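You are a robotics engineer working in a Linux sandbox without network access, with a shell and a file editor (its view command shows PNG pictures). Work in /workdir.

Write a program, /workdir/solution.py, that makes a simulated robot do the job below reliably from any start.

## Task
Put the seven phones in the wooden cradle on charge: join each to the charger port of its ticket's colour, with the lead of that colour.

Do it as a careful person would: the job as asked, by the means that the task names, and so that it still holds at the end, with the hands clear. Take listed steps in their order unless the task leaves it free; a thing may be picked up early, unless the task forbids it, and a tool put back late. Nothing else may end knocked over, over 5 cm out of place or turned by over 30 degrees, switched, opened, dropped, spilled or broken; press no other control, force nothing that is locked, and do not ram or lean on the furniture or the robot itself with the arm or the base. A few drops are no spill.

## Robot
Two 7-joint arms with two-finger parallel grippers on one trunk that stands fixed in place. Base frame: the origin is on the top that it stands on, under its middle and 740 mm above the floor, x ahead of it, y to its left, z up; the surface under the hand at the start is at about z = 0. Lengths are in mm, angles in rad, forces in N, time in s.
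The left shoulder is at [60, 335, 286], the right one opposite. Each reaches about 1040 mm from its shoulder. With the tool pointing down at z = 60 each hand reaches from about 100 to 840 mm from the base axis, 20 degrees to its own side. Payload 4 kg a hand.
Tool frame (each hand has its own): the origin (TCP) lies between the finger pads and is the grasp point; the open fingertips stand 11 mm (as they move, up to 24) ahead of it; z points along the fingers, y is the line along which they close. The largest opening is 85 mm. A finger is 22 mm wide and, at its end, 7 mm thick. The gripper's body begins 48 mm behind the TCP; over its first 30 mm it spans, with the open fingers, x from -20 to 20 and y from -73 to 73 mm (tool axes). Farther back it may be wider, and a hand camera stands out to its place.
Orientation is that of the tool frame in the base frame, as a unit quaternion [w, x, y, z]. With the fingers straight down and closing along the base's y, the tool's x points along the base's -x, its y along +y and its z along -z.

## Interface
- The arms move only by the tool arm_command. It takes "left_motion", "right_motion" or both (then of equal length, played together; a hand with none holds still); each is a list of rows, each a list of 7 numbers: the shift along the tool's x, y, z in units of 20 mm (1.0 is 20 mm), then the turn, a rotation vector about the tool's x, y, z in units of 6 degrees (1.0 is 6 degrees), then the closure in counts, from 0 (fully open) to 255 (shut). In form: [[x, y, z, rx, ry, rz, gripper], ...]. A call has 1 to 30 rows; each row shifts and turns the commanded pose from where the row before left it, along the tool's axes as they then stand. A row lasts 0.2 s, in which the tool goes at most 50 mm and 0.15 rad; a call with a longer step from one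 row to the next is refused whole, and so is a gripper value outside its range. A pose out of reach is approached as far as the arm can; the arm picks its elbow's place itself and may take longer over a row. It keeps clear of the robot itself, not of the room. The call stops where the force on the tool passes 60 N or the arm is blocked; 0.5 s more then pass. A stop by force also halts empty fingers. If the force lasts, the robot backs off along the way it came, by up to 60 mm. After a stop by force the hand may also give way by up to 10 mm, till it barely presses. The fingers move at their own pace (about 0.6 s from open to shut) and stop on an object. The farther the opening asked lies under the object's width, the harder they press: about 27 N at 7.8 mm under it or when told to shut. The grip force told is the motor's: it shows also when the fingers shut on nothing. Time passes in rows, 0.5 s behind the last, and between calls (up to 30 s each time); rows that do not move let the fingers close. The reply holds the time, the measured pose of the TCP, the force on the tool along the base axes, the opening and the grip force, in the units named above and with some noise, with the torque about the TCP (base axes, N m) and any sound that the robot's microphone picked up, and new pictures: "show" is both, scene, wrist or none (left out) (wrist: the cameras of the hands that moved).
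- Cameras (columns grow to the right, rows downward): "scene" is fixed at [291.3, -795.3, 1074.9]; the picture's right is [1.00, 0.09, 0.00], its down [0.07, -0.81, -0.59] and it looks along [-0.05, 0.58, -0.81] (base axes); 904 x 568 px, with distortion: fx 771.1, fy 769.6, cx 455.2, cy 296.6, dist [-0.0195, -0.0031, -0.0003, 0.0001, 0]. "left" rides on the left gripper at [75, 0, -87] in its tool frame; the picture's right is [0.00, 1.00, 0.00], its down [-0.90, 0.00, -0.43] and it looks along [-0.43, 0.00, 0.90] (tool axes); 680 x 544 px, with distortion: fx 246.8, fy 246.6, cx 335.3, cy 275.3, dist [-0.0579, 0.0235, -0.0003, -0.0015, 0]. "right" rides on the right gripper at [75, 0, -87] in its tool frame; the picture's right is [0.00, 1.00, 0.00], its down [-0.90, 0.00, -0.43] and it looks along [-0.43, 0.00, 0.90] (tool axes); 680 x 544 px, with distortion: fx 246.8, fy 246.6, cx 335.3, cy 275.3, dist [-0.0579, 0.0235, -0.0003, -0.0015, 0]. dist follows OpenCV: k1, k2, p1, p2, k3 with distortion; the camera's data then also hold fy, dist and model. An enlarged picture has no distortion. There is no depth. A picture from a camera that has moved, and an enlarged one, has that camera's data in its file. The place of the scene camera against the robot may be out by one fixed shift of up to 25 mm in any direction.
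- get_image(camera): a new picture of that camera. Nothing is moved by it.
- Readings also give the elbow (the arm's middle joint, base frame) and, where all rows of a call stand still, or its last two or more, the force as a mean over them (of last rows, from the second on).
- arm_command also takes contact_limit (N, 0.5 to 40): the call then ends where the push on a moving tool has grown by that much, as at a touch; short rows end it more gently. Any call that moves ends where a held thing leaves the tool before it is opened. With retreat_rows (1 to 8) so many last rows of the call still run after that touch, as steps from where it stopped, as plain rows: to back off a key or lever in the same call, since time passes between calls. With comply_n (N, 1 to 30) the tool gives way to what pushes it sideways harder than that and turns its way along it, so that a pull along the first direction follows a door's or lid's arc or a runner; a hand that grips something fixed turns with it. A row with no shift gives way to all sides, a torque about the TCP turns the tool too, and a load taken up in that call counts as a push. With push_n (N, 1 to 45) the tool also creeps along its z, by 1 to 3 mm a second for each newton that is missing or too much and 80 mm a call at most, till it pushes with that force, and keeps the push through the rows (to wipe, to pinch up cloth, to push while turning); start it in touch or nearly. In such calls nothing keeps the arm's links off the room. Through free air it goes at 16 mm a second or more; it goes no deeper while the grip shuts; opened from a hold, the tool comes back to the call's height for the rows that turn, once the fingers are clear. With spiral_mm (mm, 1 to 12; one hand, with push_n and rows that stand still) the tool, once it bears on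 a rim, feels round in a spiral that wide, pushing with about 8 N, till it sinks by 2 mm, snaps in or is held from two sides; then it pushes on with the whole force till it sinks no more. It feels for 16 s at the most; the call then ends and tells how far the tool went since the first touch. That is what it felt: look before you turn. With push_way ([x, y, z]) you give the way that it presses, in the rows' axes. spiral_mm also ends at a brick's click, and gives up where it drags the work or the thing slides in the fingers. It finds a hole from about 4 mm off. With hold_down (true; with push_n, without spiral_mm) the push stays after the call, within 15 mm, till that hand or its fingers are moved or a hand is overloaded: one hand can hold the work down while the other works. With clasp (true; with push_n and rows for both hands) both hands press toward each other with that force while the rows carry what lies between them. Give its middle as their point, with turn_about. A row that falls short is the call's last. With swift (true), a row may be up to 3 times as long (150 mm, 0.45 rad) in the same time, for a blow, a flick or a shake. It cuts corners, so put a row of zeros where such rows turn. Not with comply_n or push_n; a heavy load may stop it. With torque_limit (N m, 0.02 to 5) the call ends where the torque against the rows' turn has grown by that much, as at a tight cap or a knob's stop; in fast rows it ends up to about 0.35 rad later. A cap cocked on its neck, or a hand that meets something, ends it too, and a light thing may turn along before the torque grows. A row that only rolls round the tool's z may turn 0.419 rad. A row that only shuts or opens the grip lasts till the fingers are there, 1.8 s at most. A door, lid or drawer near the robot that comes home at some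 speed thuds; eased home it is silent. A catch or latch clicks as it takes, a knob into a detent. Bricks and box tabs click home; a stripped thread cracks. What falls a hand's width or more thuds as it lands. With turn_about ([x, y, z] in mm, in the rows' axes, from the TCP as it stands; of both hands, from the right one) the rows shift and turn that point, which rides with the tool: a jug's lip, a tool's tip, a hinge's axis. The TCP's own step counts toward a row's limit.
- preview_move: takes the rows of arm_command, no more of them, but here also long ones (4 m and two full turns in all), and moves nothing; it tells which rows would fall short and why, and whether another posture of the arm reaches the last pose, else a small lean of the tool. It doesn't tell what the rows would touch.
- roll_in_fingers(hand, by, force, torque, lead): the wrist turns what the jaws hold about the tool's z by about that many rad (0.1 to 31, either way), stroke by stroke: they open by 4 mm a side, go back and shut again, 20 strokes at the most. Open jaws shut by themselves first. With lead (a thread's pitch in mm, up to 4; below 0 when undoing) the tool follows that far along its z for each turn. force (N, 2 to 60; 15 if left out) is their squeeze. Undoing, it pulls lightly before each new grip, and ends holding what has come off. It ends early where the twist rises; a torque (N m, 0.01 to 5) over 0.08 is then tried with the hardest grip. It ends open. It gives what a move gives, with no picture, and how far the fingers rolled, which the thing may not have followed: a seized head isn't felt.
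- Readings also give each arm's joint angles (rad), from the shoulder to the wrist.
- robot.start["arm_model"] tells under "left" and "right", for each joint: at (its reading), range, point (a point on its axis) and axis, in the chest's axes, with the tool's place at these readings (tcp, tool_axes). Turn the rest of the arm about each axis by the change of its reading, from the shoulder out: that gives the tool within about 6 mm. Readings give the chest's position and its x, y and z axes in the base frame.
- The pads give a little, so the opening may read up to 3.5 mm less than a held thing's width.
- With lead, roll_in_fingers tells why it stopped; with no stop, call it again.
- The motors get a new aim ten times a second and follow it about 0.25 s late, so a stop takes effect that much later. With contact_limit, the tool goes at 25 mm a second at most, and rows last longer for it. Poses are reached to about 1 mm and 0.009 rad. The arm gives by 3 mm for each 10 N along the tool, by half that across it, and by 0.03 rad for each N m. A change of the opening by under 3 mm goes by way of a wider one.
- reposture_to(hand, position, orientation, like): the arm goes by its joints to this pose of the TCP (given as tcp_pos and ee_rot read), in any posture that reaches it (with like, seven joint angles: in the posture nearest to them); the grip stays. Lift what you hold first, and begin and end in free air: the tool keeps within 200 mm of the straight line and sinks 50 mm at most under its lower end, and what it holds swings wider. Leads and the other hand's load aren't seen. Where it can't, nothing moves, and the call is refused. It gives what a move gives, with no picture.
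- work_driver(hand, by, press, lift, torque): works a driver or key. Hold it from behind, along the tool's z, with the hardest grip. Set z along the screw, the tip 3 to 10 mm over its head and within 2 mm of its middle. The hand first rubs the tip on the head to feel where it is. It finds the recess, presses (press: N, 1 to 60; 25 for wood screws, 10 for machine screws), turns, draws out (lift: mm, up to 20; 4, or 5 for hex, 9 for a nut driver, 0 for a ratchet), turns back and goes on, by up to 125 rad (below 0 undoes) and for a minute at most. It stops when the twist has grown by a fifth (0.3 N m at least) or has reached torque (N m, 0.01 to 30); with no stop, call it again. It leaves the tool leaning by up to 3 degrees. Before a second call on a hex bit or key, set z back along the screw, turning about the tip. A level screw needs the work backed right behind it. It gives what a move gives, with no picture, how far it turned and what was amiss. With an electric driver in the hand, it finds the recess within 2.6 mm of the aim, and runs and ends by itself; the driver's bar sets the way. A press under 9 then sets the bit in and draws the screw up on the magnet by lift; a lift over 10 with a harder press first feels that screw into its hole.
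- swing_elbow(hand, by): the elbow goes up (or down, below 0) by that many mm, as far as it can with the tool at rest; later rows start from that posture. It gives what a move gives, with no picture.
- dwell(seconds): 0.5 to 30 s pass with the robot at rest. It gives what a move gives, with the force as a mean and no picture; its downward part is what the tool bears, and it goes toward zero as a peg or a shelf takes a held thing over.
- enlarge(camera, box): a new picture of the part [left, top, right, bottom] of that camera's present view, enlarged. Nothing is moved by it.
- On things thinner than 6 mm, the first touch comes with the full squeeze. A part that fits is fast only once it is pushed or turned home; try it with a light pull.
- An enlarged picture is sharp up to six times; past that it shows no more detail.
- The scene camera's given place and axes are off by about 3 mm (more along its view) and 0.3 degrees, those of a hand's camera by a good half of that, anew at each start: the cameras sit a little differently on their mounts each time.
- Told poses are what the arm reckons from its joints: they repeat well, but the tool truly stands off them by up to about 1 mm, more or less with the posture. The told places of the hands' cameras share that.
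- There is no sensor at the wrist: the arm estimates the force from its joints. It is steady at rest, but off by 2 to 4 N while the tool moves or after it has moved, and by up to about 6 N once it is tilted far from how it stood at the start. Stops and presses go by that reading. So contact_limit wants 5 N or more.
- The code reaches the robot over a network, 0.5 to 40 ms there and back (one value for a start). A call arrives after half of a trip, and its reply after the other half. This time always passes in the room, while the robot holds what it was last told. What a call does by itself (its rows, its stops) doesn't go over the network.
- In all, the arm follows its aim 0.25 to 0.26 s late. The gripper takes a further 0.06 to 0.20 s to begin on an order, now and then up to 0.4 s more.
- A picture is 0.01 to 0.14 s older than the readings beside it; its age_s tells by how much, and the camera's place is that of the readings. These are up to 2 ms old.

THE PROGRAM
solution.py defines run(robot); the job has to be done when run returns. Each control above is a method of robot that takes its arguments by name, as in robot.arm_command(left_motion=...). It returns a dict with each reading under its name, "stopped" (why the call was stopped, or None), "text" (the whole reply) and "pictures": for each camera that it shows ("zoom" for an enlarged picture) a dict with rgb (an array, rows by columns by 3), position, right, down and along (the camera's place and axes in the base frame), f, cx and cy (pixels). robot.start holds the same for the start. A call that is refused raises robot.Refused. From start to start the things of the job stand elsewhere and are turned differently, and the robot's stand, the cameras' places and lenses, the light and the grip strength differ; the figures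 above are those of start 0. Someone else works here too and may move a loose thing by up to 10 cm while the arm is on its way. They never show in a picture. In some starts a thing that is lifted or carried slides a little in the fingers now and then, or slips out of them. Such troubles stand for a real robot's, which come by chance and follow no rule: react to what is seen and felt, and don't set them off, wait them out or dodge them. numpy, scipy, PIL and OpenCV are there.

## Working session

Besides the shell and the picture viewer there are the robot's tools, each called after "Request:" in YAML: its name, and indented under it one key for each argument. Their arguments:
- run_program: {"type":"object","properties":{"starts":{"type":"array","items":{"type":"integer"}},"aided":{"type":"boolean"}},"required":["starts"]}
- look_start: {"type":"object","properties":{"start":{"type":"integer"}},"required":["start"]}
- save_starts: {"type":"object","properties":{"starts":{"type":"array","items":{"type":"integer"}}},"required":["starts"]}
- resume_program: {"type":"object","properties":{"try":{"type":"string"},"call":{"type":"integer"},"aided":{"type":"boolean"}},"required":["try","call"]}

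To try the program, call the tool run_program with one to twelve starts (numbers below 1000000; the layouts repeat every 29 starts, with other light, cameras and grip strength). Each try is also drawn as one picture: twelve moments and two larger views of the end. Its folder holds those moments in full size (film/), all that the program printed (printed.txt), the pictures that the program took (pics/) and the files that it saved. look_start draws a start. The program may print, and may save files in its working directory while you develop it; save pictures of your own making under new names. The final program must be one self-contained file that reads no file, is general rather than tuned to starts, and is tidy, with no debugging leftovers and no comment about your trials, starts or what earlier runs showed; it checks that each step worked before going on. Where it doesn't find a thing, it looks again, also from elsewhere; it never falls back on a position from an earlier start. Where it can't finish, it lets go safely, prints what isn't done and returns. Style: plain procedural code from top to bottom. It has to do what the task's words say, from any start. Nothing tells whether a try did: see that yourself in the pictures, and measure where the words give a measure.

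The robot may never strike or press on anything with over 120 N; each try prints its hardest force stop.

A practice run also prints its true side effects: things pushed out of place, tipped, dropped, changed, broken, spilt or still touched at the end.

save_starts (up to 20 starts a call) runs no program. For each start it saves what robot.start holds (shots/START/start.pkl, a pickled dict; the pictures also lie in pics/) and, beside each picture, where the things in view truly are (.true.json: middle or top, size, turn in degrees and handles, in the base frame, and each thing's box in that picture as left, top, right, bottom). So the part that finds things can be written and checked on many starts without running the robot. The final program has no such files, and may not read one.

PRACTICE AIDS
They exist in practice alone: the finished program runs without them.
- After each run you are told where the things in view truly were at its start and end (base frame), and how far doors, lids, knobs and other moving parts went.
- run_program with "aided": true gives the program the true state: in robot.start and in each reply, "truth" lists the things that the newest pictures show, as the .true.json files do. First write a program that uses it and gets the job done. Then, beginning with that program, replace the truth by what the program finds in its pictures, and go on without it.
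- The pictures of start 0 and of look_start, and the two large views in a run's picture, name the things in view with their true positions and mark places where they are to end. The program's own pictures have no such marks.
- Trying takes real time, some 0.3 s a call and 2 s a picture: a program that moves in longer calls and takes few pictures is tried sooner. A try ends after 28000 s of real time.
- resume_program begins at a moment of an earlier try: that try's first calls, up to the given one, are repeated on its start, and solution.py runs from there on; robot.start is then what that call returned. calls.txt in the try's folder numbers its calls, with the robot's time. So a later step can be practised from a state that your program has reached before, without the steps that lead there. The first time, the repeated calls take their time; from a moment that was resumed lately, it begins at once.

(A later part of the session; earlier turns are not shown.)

```bash
cd /workdir; cat src/70_insert.py src/90_run.py
```

```text
# ---------------------------------------------------------------- plugging in

def look_at_held(hand):
    """Takes a picture of the held plug and what lies ahead of it, and measures anew how the plug sits."""
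    held = hand.held
    pic = look_at(hand, hand.position + hand.axes @ (held.centre - 9 * X), 66)
    centre, axes = hand.position + hand.axes @ held.centre, hand.axes @ held.axes
    image = colour_strength(pic, held.colour)
    level = np.median(sample(image, project(pic, centre + plug_pattern(held.kind)[0][:35] @ axes[:, :2].T)))
    image = np.clip(image / max(float(level), 0.1), 0.5, 0.85)

    def outline(*pose):
        points, normals = body_outline(BODY[held.kind] - 0.45 * Y)(*pose)
        behind_tip = points[:, 0] < BODY[held.kind][0] / 2 - ROUNDING - 0.2
        return points[behind_tip], normals[behind_tip]

    offset, _ = best_shift(pic, image, outline, centre, axes, steps_along(axes[:, 0], 8, 0.4), steps_along(axes[:, 1], 1.2, 0.4))
    centre, _, held.score = fit_shape([(pic, image)], outline, centre + offset, axes,
                                      [4, 1, 1e-4, 1e-4, 1e-4, 1e-4], [1.2, 0.8, 0.5])
    held.centre = (centre - hand.position) @ hand.axes
    return pic


def measure_port(pic, port, kind):
    outline = frame_outline(ROWS[kind].frame)
    offset, _ = best_shift(pic, pic["grey"], outline, port.centre, port.axes,
                           steps_along(port.axes[:, 0], 5, 0.25), steps_along(port.axes[:, 1], 4, 0.25), line=True)
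    return fit_shape([(pic, pic["grey"])], outline, port.centre + offset, port.axes,
                     [3, 3, 0.02, 1e-4, 1e-4, 1e-4], [0.8, 0.6, 0.5], line=True)


def pose_before_port(held, mouth, port_axes, gap):
    """Tool pose that holds the plug's tip gap mm in front of a port's mouth."""
    axes = port_axes @ held.axes.T
    centre = mouth - (gap + TIP[held.kind] + BODY[held.kind][0] / 2) * port_axes[:, 0]
    return centre - axes @ held.centre, axes


def way_past_cables(job, hand, port):
    """The sideways offset at which the hand passes up and down before a port, beside a cable that hangs over it."""
    for colour in COLOURS:
        phone, other = ((job.ports[colour, kind].centre - port.centre) @ port.axes for kind in ("narrow", "wide"))
        if (colour, "narrow") in job.seated and phone[2] > 20 and abs(phone[1]) < 35:
            sides = phone[1] + np.arange(-32, 33.0)
            points = grid(port.centre + phone[2] * Z, *port.axes.T[:2], np.arange(-30, -16), sides)
            seen = (labels_at(look_at(hand, points[0, 32], 150), points) == number_of(colour)).nonzero()[1]
            cable = np.median(sides[seen]) if len(seen) > 8 else phone[1]
            side = -np.sign(cable if abs(cable) > 10 else other[1] + 1)
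            return side * max(side * (cable + phone[1]) / 2 + 29, 0) * port.axes[:, 1]
    return np.zeros(3)


def back_off(hand, port, aside):
    """Lets go of a seated plug and leaves it upward, by the way that passes the cables."""
    release(hand)
    above = hand.position + 11 * Z
    move(hand, (above, hand.axes), (above + 1.2 * aside - 10 * port.axes[:, 0], hand.axes), step=12)
    lift_hand(hand)


def plug_in(job, hand):
    """Takes the held plug to its port and pushes it home; it is home when it snaps in."""
    held = hand.held
    port = job.ports[held.colour, held.kind]
    ahead = port.axes[:, 0]
    position, axes = pose_before_port(held, port.centre, port.axes, 8)
    lift_hand(hand)
    move(hand, (at_height(position, CLEAR_HEIGHT), axes), step=24, rest=1)
    aside = way_past_cables(job, hand, port)
    beside = position - 8 * ahead + aside
    move(hand, (at_height(beside, CLEAR_HEIGHT), axes), (beside, axes), (position, axes), step=24, rest=2)
    for lift in (0.3, 0.3, 2, -1.5):
        check_hold(hand)
        mouth, _, share = measure_port(look_at_held(hand), port, held.kind)
        move(hand, pose_before_port(held, (mouth if share > 0.3 else port.centre) + lift * Z, port.axes, 6), step=10, rest=1)
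        start = hand.position
        reply = shift(hand, (6 + TIP[held.kind] + 6.5) * ahead, step=2.5, contact_limit=16)
        if "snap" in reply["text"]:
            job.seated.add((held.colour, held.kind))
            shift(hand, -4 * ahead)
            back_off(hand, port, aside)
            return True
        move(hand, (start - 2 * ahead, hand.axes), step=10, rest=1)
    move(hand, (beside, axes), (at_height(beside, CLEAR_HEIGHT), axes), step=24)
    return False


def seat_gap(pic, port, colour, kind):
    """How far a plug stands out of its port in a picture, and how well it shows there."""
    outline, image = body_outline(BODY[kind]), colour_strength(pic, colour)
    home = port.centre - BODY[kind][0] / 2 * port.axes[:, 0]
    offset, _ = best_shift(pic, image, outline, home - 4 * port.axes[:, 0], port.axes,
                           steps_along(port.axes[:, 0], 6, 0.4), steps_along(port.axes[:, 1], 2.4, 0.4))
    centre, _, share = fit_shape([(pic, image)], outline, home - 4 * port.axes[:, 0] + offset, port.axes,
                                 [3, 2, 0.01, 0.01, 0.01, 0.03], [1.2, 0.8, 0.6])
    return (home - centre) @ port.axes[:, 0], share


def check_seats(job):
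    """Looks at every plug that was pushed home."""
    for colour, kind in sorted(job.seated, key=lambda key: -job.ports[key].centre[1]):
        port = job.ports[colour, kind]
        hand = hand_for(job, port.centre)
        use_hand(job, hand)
        set_opening(hand, 85)
        travel(hand, *leaning(hand, at_height(port.centre + 25 * X, CLEAR_HEIGHT + 10), tool_axes()), rest=1)
        seat_gap(look_at(hand, port.centre - 12 * X, 70), port, colour, kind)


def unplug(job, colour, kind):
    """Pulls a plug out of its port and returns the hand that holds it."""
    port = job.ports[colour, kind]
    hand = hand_for(job, port.centre)
    use_hand(job, hand)
    length, width, height = BODY[kind]
    held = SimpleNamespace(colour=colour, kind=kind, ready=False, width=width,
                           centre=np.array([-3, 0, FINGERTIP - height / 2]), axes=FINGERS_DOWN)
    position, axes = pose_before_port(held, port.centre, port.axes, -TIP[kind])
    pick_up(job, hand, SimpleNamespace(position=position, axes=axes, opening=width + 8, held=held))
    shift(hand, -25 * port.axes[:, 0], step=5)
    job.seated.discard((colour, kind))
    return hand


# ---------------------------------------------------------------- the job

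def side_of(job, colour, kind):
    return from_charger(job, job.ports[colour, kind].centre)[1]


def landing_side(job, colour):
    """How far left of the charger's middle a lead's free plug is to lie: to the right of all that is plugged in."""
    port = side_of(job, colour, "wide")
    return max(min([port - 75] + [side_of(job, *key) - 100 for key in job.seated if key[0] != colour]), port - 125)


def lead_in_the_way(job, bench, colour):
    """A loose lead that has to be put aside before this one is plugged in, or None."""
    loose = [other for other in COLOURS if other not in job.stuck and all((other, kind) not in job.seated for kind in BODY)]
    ahead, left, _ = np.moveaxis(from_charger(job, bench.points), -1, 0)
    ends = [side_of(job, colour, kind) for kind in BODY]
    needed = (ahead > -200) & (left > min(landing_side(job, colour), *ends) - 35) & (left < max(ends) + 35)
    blockers = [other for other in loose if other != colour and (bench.leads[other] & needed).sum() > 40]
    blockers.sort(key=lambda other: -left[bench.leads[other]].mean())
    return next((top for other in blockers + [colour] if (top := topmost(bench, other, loose)) != colour), None)


def take_lead(job, colour, guesses, hand=None, goal=None):
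    """Looks closely at the places where plugs of a lead are thought to lie, and takes the best grip there."""
    best, looked = None, []
    for guess in guesses[:3]:
        if any(np.linalg.norm(guess.centre - spot) < 50 for spot in looked):
            continue
        looked.append(guess.centre)
        taker = hand or hand_for(job, guess.centre, goal)
        use_hand(job, taker)
        pics = close_views(job, taker, guess.centre, angles_of(guess.axes)[0])
        grip = plan_grip(job, taker, plugs_in_views(job, pics, colour, guess.centre), clutter_in_views(pics, guess.centre))
        if grip and (best is None or grip.score > best[1].score):
            best = taker, grip
        if best and best[1].room > 0 and (best[1].held.kind == "wide" or (colour, "wide") in job.seated):
            break
    if best is None:
        raise Setback(f"no plug of the {colour} lead was found that can be gripped")
    use_hand(job, best[0])
    pick_up(job, *best)
    shift(best[0], 12 * Z, step=6)
    return best[0]


def guesses_on(bench, colour):
    guesses = distinct(plugs_in_mask(bench.leads[colour], bench.points, colour), 0.5)
    return sorted(guesses, key=lambda guess: -guess.score - 0.15 * (guess.kind == "wide"))


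def lay_aside(job, hand, ahead):
    """Lays the held lead crosswise on the free bench to the left of the cradle."""
    way = 1 if hand.held.axes[0, 0] < 0 else -1
    offset = SPREAD / 2 if hand.held.kind == "wide" else -SPREAD / 2
    lower_lead(job, hand, on_bench(job, ahead - way * offset, 405 + way * (75 - abs(hand.held.centre[0]))), way * np.pi / 2)
    put_down(hand)


def lay_out(job, hand, ahead):
    """Lays the held lead where its wide plug can be gripped well: aside if that suits, or else beside its port."""
    if hand.side > 0 and ahead is not None and hand.held.axes[0, 0] < 0:
        lay_aside(job, hand, ahead)
    else:
        side = landing_side(job, hand.held.colour) + 15 - SPREAD * (hand.held.kind == "narrow")
        lower_lead(job, hand, on_bench(job, -70 - abs(hand.held.centre[0]), side), 0)
        put_down(hand)


def put_aside(job, bench, colour):
    ahead = free_strip(job, bench, colour)
    if ahead is None:
        raise Setback(f"there is no room to put the {colour} lead aside")
    lay_aside(job, take_lead(job, colour, guesses_on(bench, colour), hand=job.hands[0]), ahead)


def start_lead(job, bench, colour):
    """Takes a lead up; if it is held well by its wide plug, lays the rest down beside the port and plugs that in."""
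    lane = on_bench(job, -60, landing_side(job, colour) + SPREAD)
    hand = take_lead(job, colour, guesses_on(bench, colour), goal=lane)
    if hand.held.ready and hand.held.kind == "wide":
        lower_lead(job, hand, lane, 0)
        if plug_in(job, hand):
            return
    lay_out(job, hand, free_strip(job, bench, colour))


def finish_lead(job, colour, kind, search):
    """Plugs in the end of a lead that is still loose, or lays it where it can be gripped better."""
    landing = SimpleNamespace(centre=on_bench(job, -42, landing_side(job, colour), 3), axes=attitude(-0.4))
    guesses = guesses_on(map_bench(job), colour) if search else [landing]
    hand = take_lead(job, colour, guesses, goal=job.ports[colour, kind].centre)
    if not (hand.held.ready and plug_in(job, hand)):
        spot = landing.centre - (10 + abs(hand.held.centre[0])) * landing.axes[:, 0]
        travel(hand, *leaning(hand, at_height(spot, CLEAR_HEIGHT), landing.axes @ hand.held.axes.T))
        put_down(hand)


def let_go(job):
    """After a setback: sets down what a hand still holds, and lifts the hands off."""
    for hand in job.hands:
        try:
            if holds(hand):
                put_down(hand)
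            elif hand.grip == 255:
                release(hand)
            if hand.position[2] < CLEAR_HEIGHT - 5:
                lift_hand(hand)
        except job.setbacks as setback:
            print("Setback:", setback)


def connect(job, colour):
    """Works at one lead, a step at a time, until both its plugs are home or the steps are used up."""
    tries, failures, job.stuck = 0, [], []
    for _ in range(16):
        loose = [kind for kind in BODY if (colour, kind) not in job.seated]
        blocker = None
        try:
            if not loose:
                return
            if len(loose) == 2:
                tries, bench = 0, map_bench(job)
                blocker = lead_in_the_way(job, bench, colour)
                if blocker:
                    put_aside(job, bench, blocker)
                else:
                    start_lead(job, bench, colour)
            elif tries < 4:
                tries += 1
                finish_lead(job, colour, loose[0], search=tries > 1)
            else:
                ahead = free_strip(job, map_bench(job), colour)
                lay_out(job, unplug(job, colour, next(kind for kind in BODY if kind not in loose)), ahead)
        except job.setbacks as setback:
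            print("Setback:", setback)
            failures.append(blocker)
            if failures.count(blocker) > 2:
                job.stuck.append(blocker)
            let_go(job)


def survey(job):
    for hand in job.hands:
        take_home_posture(hand)
    for hand in job.hands:
        calibrate_camera(hand)
    job.ports = find_ports(job.hands)
    wide = [port for (_, kind), port in job.ports.items() if kind == "wide"]
    job.charger = SimpleNamespace(centre=np.mean([port.centre for port in wide], 0), axes=wide[0].axes)
    job.hands[0].elbow_limit = on_bench(job, 0, ROOM[1] - 75)[1]


def run(robot):
    job = SimpleNamespace(hands=[new_hand(robot, name) for name in ("left", "right")], seated=set(), missed=[],
                          setbacks=(Setback, robot.Refused))
    survey(job)
    for colour in sorted(COLOURS, key=lambda colour: -side_of(job, colour, "wide")):
        connect(job, colour)
    check_seats(job)
    for hand in job.hands:
        rest_hand(hand)
    print("Not done:", [key for key in job.ports if key not in job.seated])
```

```bash
cd /workdir; cat src/20_pictures.py src/40_survey.py
```

```text
# ---------------------------------------------------------------- geometry

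def attitude(yaw=0.0, pitch=0.0, roll=0.0):
    """Axes of a plug or port: x points ahead, z up; a positive pitch raises the nose."""
    return Rotation.from_euler("ZYX", [yaw, -pitch, roll]).as_matrix()


def angles_of(axes):
    yaw, dip, roll = Rotation.from_matrix(axes).as_euler("ZYX")
    return yaw, -dip, roll


def wrapped(angle, period=2 * np.pi):
    return (angle + period / 2) % period - period / 2


def project(pic, points):
    rel = np.asarray(points, float) - pic["position"]
    depth = np.maximum(rel @ pic["along"], 1.0)
    x, y = rel @ pic["right"] / depth, rel @ pic["down"] / depth
    if pic.get("dist") is not None:
        k1, k2, p1, p2, k3 = pic["dist"]
        r2 = x * x + y * y
        gain = 1 + r2 * (k1 + r2 * (k2 + r2 * k3))
        x, y = (x * gain + 2 * p1 * x * y + p2 * (r2 + 2 * x * x),
                y * gain + 2 * p2 * x * y + p1 * (r2 + 2 * y * y))
    return np.stack([pic["cx"] + pic["f"] * x, pic["cy"] + pic.get("fy", pic["f"]) * y], -1)


def sample(image, pixels, smooth=True, outside=0):
    """Values of an image at an array of (column, row) places."""
    flat = np.asarray(pixels, np.float32).reshape(-1, 2)
    count = len(flat)
    table = np.resize(flat, (count // 512 + 1, 512, 2))
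    values = cv2.remap(image, table, None, cv2.INTER_LINEAR if smooth else cv2.INTER_NEAREST,
                       borderValue=outside)
    return values.reshape(-1, *image.shape[2:])[:count].reshape(*np.shape(pixels)[:-1], *image.shape[2:])


def grid(origin, first, second, first_steps, second_steps):
    """Points of a plane: rows run along the first axis, columns along the second."""
    return (np.asarray(origin, float) + np.asarray(first_steps)[:, None, None] * np.asarray(first)
            + np.asarray(second_steps)[None, :, None] * np.asarray(second))


def pixels_per_mm(pic, point):
    return pic["f"] / max((point - pic["position"]) @ pic["along"], 1.0)


# ---------------------------------------------------------------- colours

def bench_colour(rgb):
    """Middle colour of the green bench top in a picture, or None if little of it shows."""
    small = rgb[::4, ::4].astype(np.float32) / 255
    hue, saturation, value = cv2.split(cv2.cvtColor(small, cv2.COLOR_RGB2HSV))
    bench = (hue > 120) & (hue < 185) & (saturation > 0.2) & (saturation < 0.48) & (value > 0.18)
    return np.median(small[bench], 0) if bench.mean() > 0.04 else None


def chroma(rgb, colour):
    return rgb[..., 1] - rgb[..., 2] if colour == "green" else np.ptp(rgb, axis=2)


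def add_colours(pic, balance):
    """Adds to a picture its colour-balanced channels and what each pixel shows: a lead colour, BENCH or 0."""
    raw = cv2.GaussianBlur(pic["rgb"].astype(np.float32) / 255, (0, 0), 0.7)
    bench = bench_colour(pic["rgb"])
    level = float((bench * balance).max()) if bench is not None else 0.42
    # An overexposed channel of a vivid colour is taken to be as bright as the bench's brightness suggests.
    clipped = (raw > 0.97).any(2, keepdims=True) & (raw > 0.93) & (raw.min(2, keepdims=True) < 0.65)
    rgb = raw * balance.astype(np.float32)
    hue, saturation, value = cv2.split(cv2.cvtColor(np.maximum(rgb, clipped * np.float32(1.75 * level)), cv2.COLOR_RGB2HSV))
    labels = BENCH * ((hue > 120) & (hue < 185) & (saturation > 0.15) & (value > 0.3 * level)).astype(np.uint8)
    for number, colour in enumerate(COLOURS, 1):
        if colour == "white":
            labels[(saturation < 0.2) & (value > min(1.3 * level, 0.84))] = number
        else:
            middle, spread, least = HUES[colour]
            near = np.abs(wrapped(hue - middle, 360)) < spread
            vivid = (saturation > least) | (chroma(rgb, colour) > 0.42 * level)
            labels[near & vivid & (value > 0.4 * level)] = number
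    pic.update(balanced=rgb, grey=rgb.mean(2), hue=hue, labels=labels)


def number_of(colour):
    return COLOURS.index(colour) + 1


def labels_at(pic, points):
    return sample(pic["labels"], project(pic, points), smooth=False)


def colour_strength(pic, colour):
    """An image that is bright where the picture has the given lead colour."""
    rgb = pic["balanced"]
    if colour == "white":
        return rgb.min(2)
    middle, spread, _ = HUES[colour]
    excess = np.maximum(np.abs(wrapped(pic["hue"] - middle, 360)) - spread, 0)
    return (np.maximum(chroma(rgb, colour), 0) * np.exp(-(excess / 10) ** 2)).astype(np.float32)


# ---------------------------------------------------------------- fitting known shapes to pictures

def edge_offsets(image, pixels, normals, reach, line):
    """Along each normal: where the image falls most steeply, or with line, where a thin bright line lies."""
    steps = np.arange(-np.ceil(reach) - 4, np.ceil(reach) + 4.1, 0.5)
    along = normals[:, ::-1] * [1, -1]
    profiles = np.mean([sample(image, (pixels + k * along)[:, None] + steps[:, None] * normals[:, None],
                               outside=np.nan) for k in (-1.5, 0, 1.5)], 0)
    response = np.nan_to_num(-gaussian_filter1d(profiles, 3.2 if line else 2.0, order=2 if line else 1))
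    inside = np.abs(steps) <= reach
    best = np.argmax(response * inside * (1 - 0.5 * (steps / reach) ** 2), 1).clip(1, len(steps) - 2)
    before, peak, after = (response[np.arange(len(best)), best + k] for k in (-1, 0, 1))
    is_peak = (peak >= before) & (peak >= after) & (peak > 0)
    shift = 0.25 * (after - before) / np.maximum(2 * peak - before - after, 1e-9)
    return steps[best] + shift * is_peak, peak * is_peak


def fit_shape(views, outline, centre, axes, spread, reaches, line=False):
    """Moves a rigid shape until its outline lies on the edges in the (picture, image) views.

    spread tells how far the first guess may be off: three shifts and three turns in its own axes.
    Returns the centre, the axes and the share of the outline that lies on an edge.
    """
    def placed(x):
        return centre + axes @ x[:3], axes @ Rotation.from_rotvec(x[3:]).as_matrix()

    def misses(x):
        c, a = placed(x)
        return np.concatenate([((project(pic, c + points @ a.T) - goals) * normals).sum(1)
                               for pic, points, goals, normals in matches])

    x, spread, share = np.zeros(6), np.asarray(spread, float), 0.0
    for reach in reaches:
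        matches, weights = [], []
        c, a = placed(x)
        for pic, image in views:
            points, normals = outline(pic, c, a)
            pixels = project(pic, c + points @ a.T)
            offsets, strength = edge_offsets(image, pixels, normals, max(reach * pixels_per_mm(pic, c), 2), line)
            matches.append((pic, points, pixels + offsets[:, None] * normals, normals))
            weights.append(np.clip(strength / max(np.percentile(strength, 70), 1e-4) * 2 - 0.3, 0, 1))
        weights = np.concatenate(weights)
        tolerance = max(0.3 * reach * pixels_per_mm(views[0][0], c), 0.8)
        for _ in range(3):
            miss = misses(x)
            slopes = np.stack([(misses(x + 1e-3 * step) - miss) / 1e-3 for step in np.diag(spread)], 1)
            trust = weights / (1 + (miss / tolerance) ** 2) * 40 / len(miss)
            x -= spread * np.linalg.solve(slopes.T @ (slopes * trust[:, None]) + np.eye(6),
                                          slopes.T @ (trust * miss) + x / spread)
        near = max(0.4 * pixels_per_mm(views[0][0], c), 1.2)
        share = np.mean((weights > 0.1) * np.exp(-(misses(x) / near) ** 2))
    return *placed(x), share


def stroke_outline(strokes, spacing):
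    """Outline of straight strokes, each a start, an end and a direction toward its darker side."""
    points, sides = [], []
    for start, end, side in strokes:
        count = int(np.linalg.norm(np.subtract(end, start)) / spacing) + 2
        points.append(np.linspace(start, end, count))
        sides.append(np.tile(side, (count, 1)))
    runs = np.concatenate([np.gradient(p, axis=0) for p in points])
    points, sides = np.concatenate(points), np.concatenate(sides)

    def outline(pic, centre, axes):
        here, ahead, beside = (project(pic, centre + (points + 0.1 * d) @ axes.T) for d in (0, runs, sides))
        normals = (ahead - here)[:, ::-1] * [1, -1]
        normals *= np.sign(((beside - here) * normals).sum(1))[:, None]
        return points, normals / np.linalg.norm(normals, axis=1)[:, None]
    return outline


def best_shift(pic, image, outline, centre, axes, first, second, line=False):
    """The sum of one of the first and one of the second shifts that best puts an outline on the image's edges."""
    points, normals = outline(pic, centre, axes)
    points = centre + points @ axes.T
    pixels, scale = project(pic, points), pixels_per_mm(pic, centre)
    soft = cv2.GaussianBlur(image, (0, 0), max(0.15 * scale, 0.7))
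    gap = max((0.8 if line else 0.4) * scale, 1.8) * normals
    one, two = (project(pic, points + shifts[:, None]) - pixels for shifts in (first, second))
    moved = pixels + one[:, None] + two[None]
    inner, outer = sample(soft, moved - gap), sample(soft, moved + gap)
    contrast = sample(soft, moved) - np.maximum(inner, outer) if line else inner - outer
    scores = np.clip(contrast, -0.02, 0.06).mean(2) / 0.06
    i, j = np.unravel_index(np.argmax(scores), scores.shape)
    return first[i] + second[j], scores[i, j]


def steps_along(direction, reach, step):
    return np.arange(-reach, reach + 0.01, step)[:, None] * direction


# ---------------------------------------------------------------- the cameras and the ports

def finger_outline(width):
    """Edges of the finger pads on the camera's side, in the tool's frame."""
    strokes = []
    for s in (-1, 1):
        inner, outer = s * (width / 2 + 1.5), s * (width / 2 + 6.5)
        strokes += [((11, inner, -11), (11, inner, 18), -s * Y), ((11, outer, -11), (11, outer, 9), s * Y)]
        strokes += 3 * [((11, inner + 0.7 * s, -13.2), (11, outer - 0.7 * s, -13.2), -Z),
                        ((11, outer + 0.7 * s, 11.4), (11, outer + 3.7 * s, 11.4), -Z)]
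    return stroke_outline(strokes, 1.0)


def fit_fingers(pic, position, axes, width):
    """How far the fingers appear off their true place, in the tool's frame, and how well they fit."""
    ray = position - pic["position"]
    starts = []
    for depth in steps_along(ray / np.linalg.norm(ray), 10, 2.5):
        offset, score = best_shift(pic, pic["grey"], finger_outline(width), position + depth, axes,
                                   steps_along(pic["right"], 8, 0.4), steps_along(pic["down"], 10, 0.4))
        starts.append((score, position + depth + offset))
    start = max(starts, key=lambda found: found[0])[1]
    fits = [fit_shape([(pic, pic["grey"])], finger_outline(width + error), start, axes,
                      [5, 5, 5, 1e-4, 1e-4, 1e-4], [1.2, 0.8, 0.5, 0.4]) for error in np.arange(-0.4, 0.41, 0.1)]
    centre, _, share = max(fits, key=lambda fit: fit[2])
    return (centre - position) @ axes, share


def calibrate_camera(hand):
    """Takes the camera's colour cast from the bench and the error of its place from the fingers."""
    set_opening(hand, 18.5)
    for x, y in ((250, 200), (220, 150), (280, 250)):
        travel(hand, np.array([x, hand.side * y, 130.0]), tool_axes(), rest=3)
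        pic = look_at(hand, hand.position + hand.axes @ (11, 0, 3), 68)
        bench = bench_colour(pic["rgb"])
        if bench is not None:
            hand.balance = BENCH_RGB / BENCH_RGB[1] * bench[1] / bench
        error, share = fit_fingers(pic, hand.position, hand.axes, hand.width)
        if share > 0.7:
            hand.camera_error = error
            break
    set_opening(hand, 85)


def colour_marks(pic, row):
    """Hues (None for white) and places of the patches that have the size of a row's marks, taken to lie at their height."""
    points = grid(row.top * Z, X, Y, np.arange(200, 680.0), np.arange(-500, 500.0))
    labels, hues = labels_at(pic, points), sample(pic["hue"], project(pic, points), smooth=False)
    marks = []
    for number, colour in enumerate(COLOURS, 1):
        mask = cv2.morphologyEx(np.uint8(labels == number), cv2.MORPH_OPEN, np.ones((9, 9), np.uint8))
        count, parts, stats, middles = cv2.connectedComponentsWithStats(mask)
        for part in range(1, count):
            (_, _, across, deep, area), (j, i) = stats[part], middles[part].round().astype(int)
            if row.area[0] < area < row.area[1] and area > 0.6 * across * deep and across > 0.5 * row.pitch:
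                hue = None if colour == "white" else np.median((hues[parts == part] + 40) % 360 - 40)
                marks.append((hue, points[i, j]))
    return marks


def line_up(marks, pitch):
    """Finds the marks that form an even row; returns its middle, its yaw and each colour's offset, or None."""
    places, best = np.array([place for _, place in marks]), [[]]
    coloured = np.array([hue is not None for hue, _ in marks])
    for start, end in itertools.permutations(places, 2):
        if end[1] - start[1] > 5 * pitch and abs(np.linalg.norm(end - start) - 6 * pitch) < 0.2 * pitch:
            slots = [np.flatnonzero(coloured & (np.linalg.norm(places - slot, axis=1) < 0.2 * pitch))
                     for slot in np.linspace(start, end, 7)]
            best = max(best, slots, key=lambda found: sum(len(members) > 0 for members in found))
    filled = [slot for slot, members in enumerate(best) if len(members)]
    if len(filled) != len(COLOURS) - 1:
        return None
    hues = np.array([np.median([marks[member][0] for member in best[slot]]) for slot in filled])
    errors = hues[:, None] - [middle for middle, _, _ in HUES.values()]
    chosen, colours = linear_sum_assignment(errors ** 2)
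    if np.abs(errors[chosen, colours]).max() > 35:
        return None
    slots = {list(HUES)[colour]: slot - 3 for slot, colour in zip(filled, colours)}
    run, middle = np.polyfit(list(slots.values()), [np.median(places[best[slot]], 0) for slot in filled], 1)
    slots["white"] = -sum(slots.values())
    return middle, np.arctan2(-run[0], run[1]), {colour: pitch * slot for colour, slot in slots.items()}


def frame_outline(size, offsets=(0,)):
    """Outline of the light frames round ports that stand side by side."""
    y, z = np.array(size) / 2
    strokes = []
    for offset, s in itertools.product(offsets, (-1, 1)):
        strokes += [((0, offset - y + 1, s * z), (0, offset + y - 1, s * z), Z),
                    ((0, offset + s * y, 1.2 - z), (0, offset + s * y, z - 1.2), Y)]
        strokes += strokes[-1:]
    return stroke_outline(strokes, 0.5 * len(offsets) ** 0.5)


def fit_row(pics, row, centre, axes):
    """Refines a row of ports by its frames; returns its centre, its axes and how well it fits."""
    def outline(pic, c, a):
        offsets = row.pitch * np.arange(-3, 4)
        columns = project(pic, c + offsets[:, None] * a[:, 1])[:, 0]
        return frame_outline(row.frame, offsets[np.abs(columns / pic["grey"].shape[1] - 0.5) < 0.48])(pic, c, a)

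    starts = [best_shift(pic, pic["grey"], outline, centre, axes, steps_along(axes[:, 0], 16, 0.5),
                         steps_along(axes[:, 1], 7, 0.5), line=True)[0] for pic in pics]
    return fit_shape([(pic, pic["grey"]) for pic in pics], outline, centre + np.mean(starts, 0), axes,
                     [3, 3, 2, 0.004, 1e-4, 0.02], [2.5, 1.8, 1.2, 1.0, 1.0], line=True)


def find_rows(hands):
    """Looks for the charger's labels and the phones' tickets, from new places until both rows are seen."""
    marks, rows = {kind: [] for kind in ROWS}, {}
    for x, y, z, pitch in ((420, 140, 220, 0.1), (480, 170, 230, 0.0), (300, 200, 170, 0.45), (400, 100, 280, 0.2)):
        for hand in hands:
            travel(hand, np.array([x, hand.side * y, z], float), tool_axes(pitch=pitch), rest=2)
            pic = look(hand)
            for kind, row in ROWS.items():
                marks[kind] += colour_marks(pic, row)
        rows = {kind: line_up(marks[kind], row.pitch) for kind, row in ROWS.items()}
        if all(rows.values()):
            return rows
    raise Setback("the charger's labels or the phones' tickets were not found")


def find_ports(hands):
    """Returns the centre and the axes of the port for each (colour, kind of plug)."""
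    ports = {}
    for kind, (middle, yaw, offsets) in find_rows(hands).items():
        row, axes = ROWS[kind], attitude(yaw)
        centre = at_height(middle - row.behind * axes[:, 0], row.height)
        for back in (40, 70, 20):
            pics = []
            for hand in hands:
                spot = centre + hand.side * 1.8 * row.pitch * axes[:, 1]
                travel(hand, at_height(spot - back * X + hand.side * 30 * Y, 130), tool_axes(pitch=0.3), rest=2)
                pics.append(look_at(hand, spot, 3.4 * row.pitch))
            found, found_axes, share = fit_row(pics, row, centre, axes)
            if share > 0.3:
                break
        else:
            raise Setback(f"the ports for the {kind} plugs were not found")
        for colour, offset in offsets.items():
            ports[colour, kind] = SimpleNamespace(centre=at_height(found + offset * found_axes[:, 1], row.height),
                                                  axes=attitude(angles_of(found_axes)[0]))
    return ports
```

```bash
cd /workdir; cat src/50_plugs.py w/dev.py w/lg.py w/v.py w/resume.py; ls; ls tries | tail -12
```

```text
# ---------------------------------------------------------------- finding plugs

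def body_outline(size):
    """Outline of a plug's rounded body, without the stretch where the cable leaves it."""
    inner = size / 2 - ROUNDING

    def outline(pic, centre, axes):
        eye, strokes = (pic["position"] - centre) @ axes, []
        for k, si, sj in itertools.product(range(3), (-1, 1), (-1, 1)):
            i, j = (k + 1) % 3, (k + 2) % 3
            if (si * eye[i] > inner[i]) != (sj * eye[j] > inner[j]):
                run, middle = np.eye(3)[k], np.zeros(3)
                middle[[i, j]] = si * inner[i], sj * inner[j]
                side = np.cross(run, middle - eye)
                side *= np.sign(side @ middle) / np.linalg.norm(side)
                middle += ROUNDING * side
                strokes.append((middle - (inner[k] - 0.5) * run, middle + (inner[k] - 0.5) * run, side))
                strokes += strokes[-1:] * (k == 1)
        points, normals = stroke_outline(strokes, 0.7)(pic, centre, axes)
        pixels = project(pic, centre + points @ axes.T)
        tail = project(pic, centre - (size[0] / 2 + np.arange(1, 12))[:, None] * axes[:, 0])
        free = np.linalg.norm(pixels[:, None] - tail, axis=2).min(1) > 3.1 * pixels_per_mm(pic, centre)
        return points[free], normals[free]
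    return outline


def plug_pattern(kind):
    """Points of a plug's middle plane, with weights: above zero where its colour must show, below where not."""
    half_length, half_width = BODY[kind][:2] / 2
    parts = [(np.linspace(2 - half_length, half_length - 2, 7), np.linspace(1.5 - half_width, half_width - 1.5, 5), 0.75),
             (-half_length - np.arange(2, 19, 2), [0], 0.25),
             (np.linspace(3 - half_length, half_length - 3, 5), [-half_width - 2.5, half_width + 2.5], -0.35),
             (-half_length - np.array([3.5, 6, 9]), [-6, 6], -0.3),
             (half_length + TIP[kind] + np.array([4, 7]), [-3, 0, 3], -0.1),
             (half_length + np.array([2.5, 5]), [0.5 - half_width - 1, half_width + 0.5], -0.1)]
    points = [list(itertools.product(xs, ys)) for xs, ys, _ in parts]
    weights = [np.full(len(p), part[2] / len(p)) for p, part in zip(points, parts)]
    return np.concatenate(points), np.concatenate(weights)


def plugs_in_mask(mask, points, colour):
    """Guesses at plugs in a level grid of points 1 mm apart, of which the mask tells those that have the colour."""
    thickness = cv2.distanceTransform(np.uint8(mask), cv2.DIST_L2, 5)
    count, blobs = cv2.connectedComponents(np.uint8(thickness > 4))
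    yaws, image, guesses = np.radians(np.arange(-180, 180, 6)), mask.astype(np.float32), []
    turns = np.array([attitude(yaw)[:2, :2] for yaw in yaws])
    for blob in range(1, count):
        middles = np.argwhere(blobs == blob)
        if len(middles) > 900:
            continue
        for kind in BODY:
            pattern, weights = plug_pattern(kind)
            places = middles[:, None, None] + pattern @ turns.transpose(0, 2, 1)
            scores = sample(image, places[..., ::-1]) @ weights
            for _ in range(2):
                m, t = np.unravel_index(np.argmax(scores), scores.shape)
                guesses.append(SimpleNamespace(colour=colour, kind=kind, centre=points[tuple(middles[m])],
                                               axes=attitude(yaws[t]), score=scores[m, t]))
                scores[np.linalg.norm(middles - middles[m], axis=1) < 9] = 0
    return guesses


def distinct(guesses, least):
    """The best guess at each place, best first."""
    kept = []
    for guess in sorted(guesses, key=lambda g: -g.score):
        apart = [np.any(np.abs((guess.centre - k.centre)[:2] @ k.axes[:2, :2]) > (20, 9)) for k in kept]
        if guess.score > least and all(apart):
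            kept.append(guess)
    return kept


def fit_plug(pics, guess):
    """Fits both kinds of body near a guess and returns the plug that fits best."""
    views = [(pic, colour_strength(pic, guess.colour)) for pic in pics]
    fits = []
    for kind, roll in itertools.product(BODY, (0, -1.2, 1.2)):
        centre, axes, share = fit_shape(views, body_outline(BODY[kind]), guess.centre, guess.axes @ attitude(roll=roll),
                                        [3, 3, 4, 0.3, 0.2, 0.15], [3, 2, 1.2, 0.8, 0.6])
        fits.append(SimpleNamespace(colour=guess.colour, kind=kind, centre=centre, axes=axes,
                                    score=share - 0.06 * abs(roll)))
    return max(fits, key=lambda fit: fit.score)


def patch(spot, reach, height):
    steps = np.arange(-reach, reach + 0.1)
    return grid(at_height(spot, height), X, Y, steps, steps)


def plugs_in_views(job, pics, colour, spot):
    """The loose plugs of a colour that close views of a spot show."""
    guesses = []
    for height in (4, 9, 14, 20, 26, 32, 38, 45):
        points = patch(spot, 70, height)
        mask = np.all([labels_at(pic, points) == number_of(colour) for pic in pics], 0)
        guesses += plugs_in_mask(mask & ~in_furniture(job, points), points, colour)
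    plugs = distinct([fit_plug(pics, guess) for guess in distinct(guesses, 0.45)[:3]], 0.22)
    taken = [job.ports[key].centre - 12 * X for key in job.seated]
    return [plug for plug in plugs if all(np.linalg.norm(plug.centre - place) > 14 for place in taken)]


def clutter_in_views(pics, spot):
    """Balls that fill the cables and plugs round a spot: their centres, radii and colour numbers."""
    heights = np.arange(0.5, 90, 1.5)
    steps = np.arange(-66, 66.1, 1.5)
    points = grid(at_height(spot, 0), X, Y, steps, steps)[:, :, None] + heights[:, None] * Z
    radii, numbers = [], []
    for pic in pics:
        inside = sum(cv2.distanceTransform(np.uint8(pic["labels"] == n), cv2.DIST_L2, 5) for n in range(1, BENCH))
        pixels = project(pic, points)
        radii.append(sample(inside, pixels) * ((points - pic["position"]) @ pic["along"]) / pic["f"])
        numbers.append(sample(pic["labels"], pixels, smooth=False))
    radius = np.min(radii, 0) * np.all(np.equal(numbers, numbers[0]), 0)
    chosen = (radius > 0.8) & (radius >= maximum_filter1d(radius, 11))
    return SimpleNamespace(points=points[chosen], radii=radius[chosen], numbers=numbers[0][chosen])


# ================= DEV ONLY =================
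from builtins import print as _print
import pickle as _pickle, copy as _copy, time as _time
_D = SimpleNamespace(n=0, clock=0.0, log=open('log.txt', 'w'), rec=open('rec.pkl', 'wb'), depth=0, wall=470, setbacks=0, limit=6, truth=None)
np.set_printoptions(precision=2, suppress=True, linewidth=200)
def _lite(v, d=0):
        if 'rgb' in v: return {k: x for k, x in v.items() if not (isinstance(x, np.ndarray) and x.size > 20)}
        if 'pictures' in v: return {k: x for k, x in v.items() if k in ('stopped', 'clock')}
        return {k: _lite(x, d+1) for k, x in v.items()}
    if isinstance(v, SimpleNamespace):
        return SimpleNamespace(**{k: _lite(x, d+1) for k, x in vars(v).items() if k not in ('robot', 'lens', 'bare', 'leads') and not (isinstance(x, np.ndarray) and x.size > 30000) and not callable(x)})
    if isinstance(v, (list, tuple)): return type(v)(_lite(x, d+1) for x in v)
    if callable(v): return None
    return v
def _short(v):
        if 'rgb' in v: return 'pic%s' % v.get('n')
        if 'pictures' in v: return 'reply(%s)' % v['stopped']
        return '{%d}' % len(v)
    if isinstance(v, SimpleNamespace):
        if hasattr(v, 'side'): return v.name
        if hasattr(v, 'hands'): return 'job'
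        if hasattr(v, 'bare'): return ''
        out = []
        for k, x in vars(v).items():
            if k == 'axes' and x is not None:
                a = x if x[2, 2] > -0.5 else FINGERS_DOWN @ x
                out.append('ypr' + str(np.degrees(angles_of(a)).round(1)))
            elif k in ('colour', 'kind', 'centre'): out.append(_short(x))
            else: out.append(k + '=' + _short(x))
        return '<' + ' '.join(out) + '>'
    if isinstance(v, (list, tuple)):
        return '[%d]' % len(v) if len(v) > 4 else '(' + ', '.join(_short(x) for x in v) + ')'
    if isinstance(v, np.ndarray): return str(v) if v.size <= 4 else 'A%s' % (v.shape,)
    if isinstance(v, (float, np.floating)): return '%.2f' % v
    return str(v)
def LOG(*a):
    print('#%d t%.0f' % (_D.n, _D.clock), '  ' * _D.depth, *[x if isinstance(x, str) else _short(x) for x in a], file=_D.log, flush=True)
def _watch(name):
    f = globals().get(name)
    if f is None: return
    def g(*a, **k):
        before, n0 = _copy.deepcopy(_lite(a)), _D.n
        args = ' '.join(_short(x) for x in a if not (isinstance(x, SimpleNamespace) and hasattr(x, 'hands')))
        if name in _OUTER: LOG('>' + name, args)
        _D.depth += 1
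        try: r = f(*a, **k)
        finally: _D.depth -= 1
        if name == 'look_at_held': LOG(name, a[0].held, r)
        elif name == 'map_bench': LOG(name)
        elif name == 'pick_up': LOG('picked w', a[1].width)
        elif name == 'seat_gap': LOG(name, a[2], a[3], r)
        else: LOG(name, '' if name in _OUTER or name in _NOARGS else args, '=', r)
        if name == 'find_ports': _D.wall = r['red', 'wide'].centre[1] + 500
        if name == 'connect': DEV_SNAP(a[0])
        _pickle.dump((name, n0, _D.n, before, _lite(r)), _D.rec); _D.rec.flush()
        return r
    globals()[name] = g
_OUTER = ('connect', 'put_aside', 'start_lead', 'finish_lead', 'lay_out', 'unplug', 'plug_in', 'check_seats')
_NOARGS = ('fit_fingers', 'fit_row', 'measure_port', 'plugs_in_views', 'plan_grip', 'find_ports', 'map_bench', 'lead_in_the_way', 'free_strip', 'guesses_on', 'pick_up', 'way_past_cables')
for _n in _NOARGS + _OUTER + ('look_at_held', 'seat_gap'): _watch(_n)
def print(*a, **k):
    if 'file' in k: return _print(*a, **k)
    LOG('PRINT', *[str(x) for x in a])
    if a and str(a[0]).startswith('Setback'):
        _D.setbacks += 1
        if _D.setbacks > _D.limit: raise SystemError('too many setbacks')
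    else: _print(*a)
_prepared = prepared
def prepared(hand, pic):
    pic.update(n=_D.n, balance=hand.balance, hand=hand.name, tcp=hand.position, tool=hand.axes, width=hand.width)
    _pickle.dump(('pic', _D.n, _D.n, None, _lite(dict(pic, position=pic['position'] - hand.axes @ hand.camera_error))), _D.rec)
    return _prepared(hand, pic)
class _Robot:
    def __init__(self, robot): self.r, self.start, self.Refused = robot, robot.start, robot.Refused
    def __getattr__(self, name):
        def call(**k):
            _D.n += 1
            r = getattr(self.r, name)(**k)
            _D.clock = r.get('clock', _D.clock)
            h = 'left' if 'left_motion' in k else 'right'
            extra = [l for l in r['text'].split('\n') if l.strip() and not l.startswith(('left', 'right', 'chest', 'clock', 'stops so far', 'hardest press'))]
            if name == 'arm_command' and (r['stopped'] or extra or 'contact_limit' in k or 'push_n' in k or np.linalg.norm(r[h + '_force']) > 8):
                LOG('move', h, np.array(r[h + '_tcp_pos']), 'F', np.array(r[h + '_force']), 'w', r[h + '_grip_width'], ' | '.join(extra).replace('the force on the tool changed by as much as was asked','limit').split('; the commanded')[0][:200])
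            if name == 'swing_elbow' or name == 'arm_command' and h == 'left' and r['left_elbow'][1] > _D.wall - 20: LOG('ELBOW', name, 'rel %.0f' % (r['left_elbow'][1] - _D.wall + 500), np.array(r['left_elbow']), np.array(r['left_tcp_pos']), 'j7', r['left_joint angles'][6], extra if name == 'swing_elbow' else '')
            if name == 'arm_command' and r[h + '_elbow'][2] < 330: LOG('LOWELBOW', h, np.array(r[h + '_elbow']), np.array(r[h + '_tcp_pos']))
            return r
        return call
def DEV_SNAP(job):
    job.hands[0].robot.get_image(camera='scene'); LOG('scene')
_run = run
def run(robot):
    t = _time.time()
    try: _run(_Robot(robot))
    except SystemError as e: _print(e)
    finally: LOG('END real', _time.time() - t, 'cpu', _time.process_time())
import sys,re,glob
# usage: lg.py run [-s summary | from to]   run may be a prefix such as 016
def c(l):
    l=re.sub(r' +',' ',l); l=re.sub(r' t\d+ ',' ',l,count=1); l=l.replace('score=','s').replace('A(3, 3), ','').replace('plugs_in_views','seen').replace('look_at_held','held').replace('measure_port','port').replace('[ ','[').replace(' ]',']')
    l=re.sub(r'(\d+\.\d)\d+(?=[ \]])',r'\1',l); l=re.sub(r'stopped in row \d+ \(\w+ hand\): ','STOP ',l); l=l.replace('position=','').replace('opening=','o').replace('width=','w').replace('ready=','r')
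    return l[:230]
run=sys.argv[1]
if len(sys.argv)==2:
    for d in sorted(glob.glob(f'/workdir/runs/{run}*')):
        out=[]
        for l in open(d+'/log.txt'):
            n=l.split()[0]; m=re.search(r'>(put_aside|start_lead|finish_lead|lay_out|unplug|pinch\w*|reseat) *(\w*) *(\w*)',l)
            if m: out.append(n[1:]+':'+{'put_aside':'P','start_lead':'S','finish_lead':'F','lay_out':'LAY','unplug':'UNPLUG'}.get(m[1],m[1])+m[2][:2])
            elif 'PRINT' in l: out.append('!'+n[1:]+' '+l.split('PRINT')[1].strip().replace('Setback: ','').replace('the ','')[:70]+'!')
            elif 'plug_in  = False' in l: out.append('NOFIT')
            elif re.search('pop|thud|leant|blocked|left the|slip',l): out.append('{'+n[1:]+' '+re.search('pop|thud|leant|blocked|left the|slip',l)[0]+'}')
            elif 'END' in l: out.append(l.strip())
        print(d.split('_')[-1],' '.join(out)); print()
else:
    a,b=int(sys.argv[2]),int(sys.argv[3])
    for l in open(f'/workdir/runs/{run}/log.txt'):
        if a<=int(l.split()[0][1:])<=b and not re.search(r' scene|>plug_in|= None$|map_bench',l.rstrip()): print(c(l.rstrip()))
from lib import *
# usage: v.py cols run:call ...  shows the latest picture at or before that call, with seen plugs and the planned grip
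def show(run,n):
    R=records(run); pics=[r for r in R if r[0]=='pic' and r[1]<=n]
    calls=[int(l.split()[0]) for l in open(f'/workdir/runs/{run}/calls.txt') if 'enlarge' in l or 'get_image' in l]
    k=max(c for c in calls if c<=n); im=cv2.imread(picfile(run,k))
    if not pics or pics[-1][1]!=k: return label(im[::-1,::-1].copy(),f'{run[4:]} {k}')
    p=pics[-1][4]
    for name,n0,n1,a,r in R:
        if n1==k and name=='plugs_in_views':
            for q in r: draw_plug(im,p,q)
        if n1==k and name=='plan_grip' and r is not None:
            for s in (-1,1):
                c=[r.position+r.axes@(u,s*(r.opening/2+v),FINGERTIP) for u,v in ((-11,0),(11,0),(11,7),(-11,7))]
                cv2.polylines(im,[project(p,np.array(c)).round().astype(np.int32)],True,(0,0,0),2,cv2.LINE_AA)
    return label(im,f'{run[4:]} {k}')
if __name__=='__main__':
    cols=int(sys.argv[1]); L=[]
    for a in sys.argv[2:]:
        run,ns=a.split(':'); run=os.path.basename(glob.glob('/workdir/runs/'+run.replace('s','_start'))[0])
        L+=[show(run,int(n)) for n in ns.split(',')]
    mont(L,'/workdir/w/m.png',cols,w=min(1800//cols,680),gamma=0.85)
# usage: resume.py RUN CALL body.py  -> builds solution.py that restores the job as it was at CALL and runs body(job)
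from lib import *
import base64,subprocess
run,n,body=sys.argv[1],int(sys.argv[2]),sys.argv[3]
jobs=[r for r in records(run) if r[3] and hasattr(r[3][0],'hands') and r[1]<=n]
r=max(jobs,key=lambda r:r[1]); print('job from',r[0],r[1])
open('/workdir/w/_res.py','w').write('''
import base64 as _b64
def _run(robot):
    job = _pickle.loads(_b64.b64decode(%r))
    pics = {h.name: robot.r.get_image(camera=h.name)["pictures"][h.name] for h in job.hands}
    _D.n = %d + 2; _D.wall = job.charger.centre[1] + 500
    for h in job.hands:
        h.robot, h.lens = robot, pics[h.name]
        take_readings(h, robot.r.dwell(seconds=0.5)); _D.n += 1
    body(job)
'''%(base64.b64encode(pickle.dumps(r[3][0])).decode(),n)+open(body).read())
subprocess.run(['/workdir/w/build.sh','w/_res.py'])
pics
runs
shots
solution.py
src
src_016
src_old
start0
wls: cannot access 'tries': No such file or directory
```

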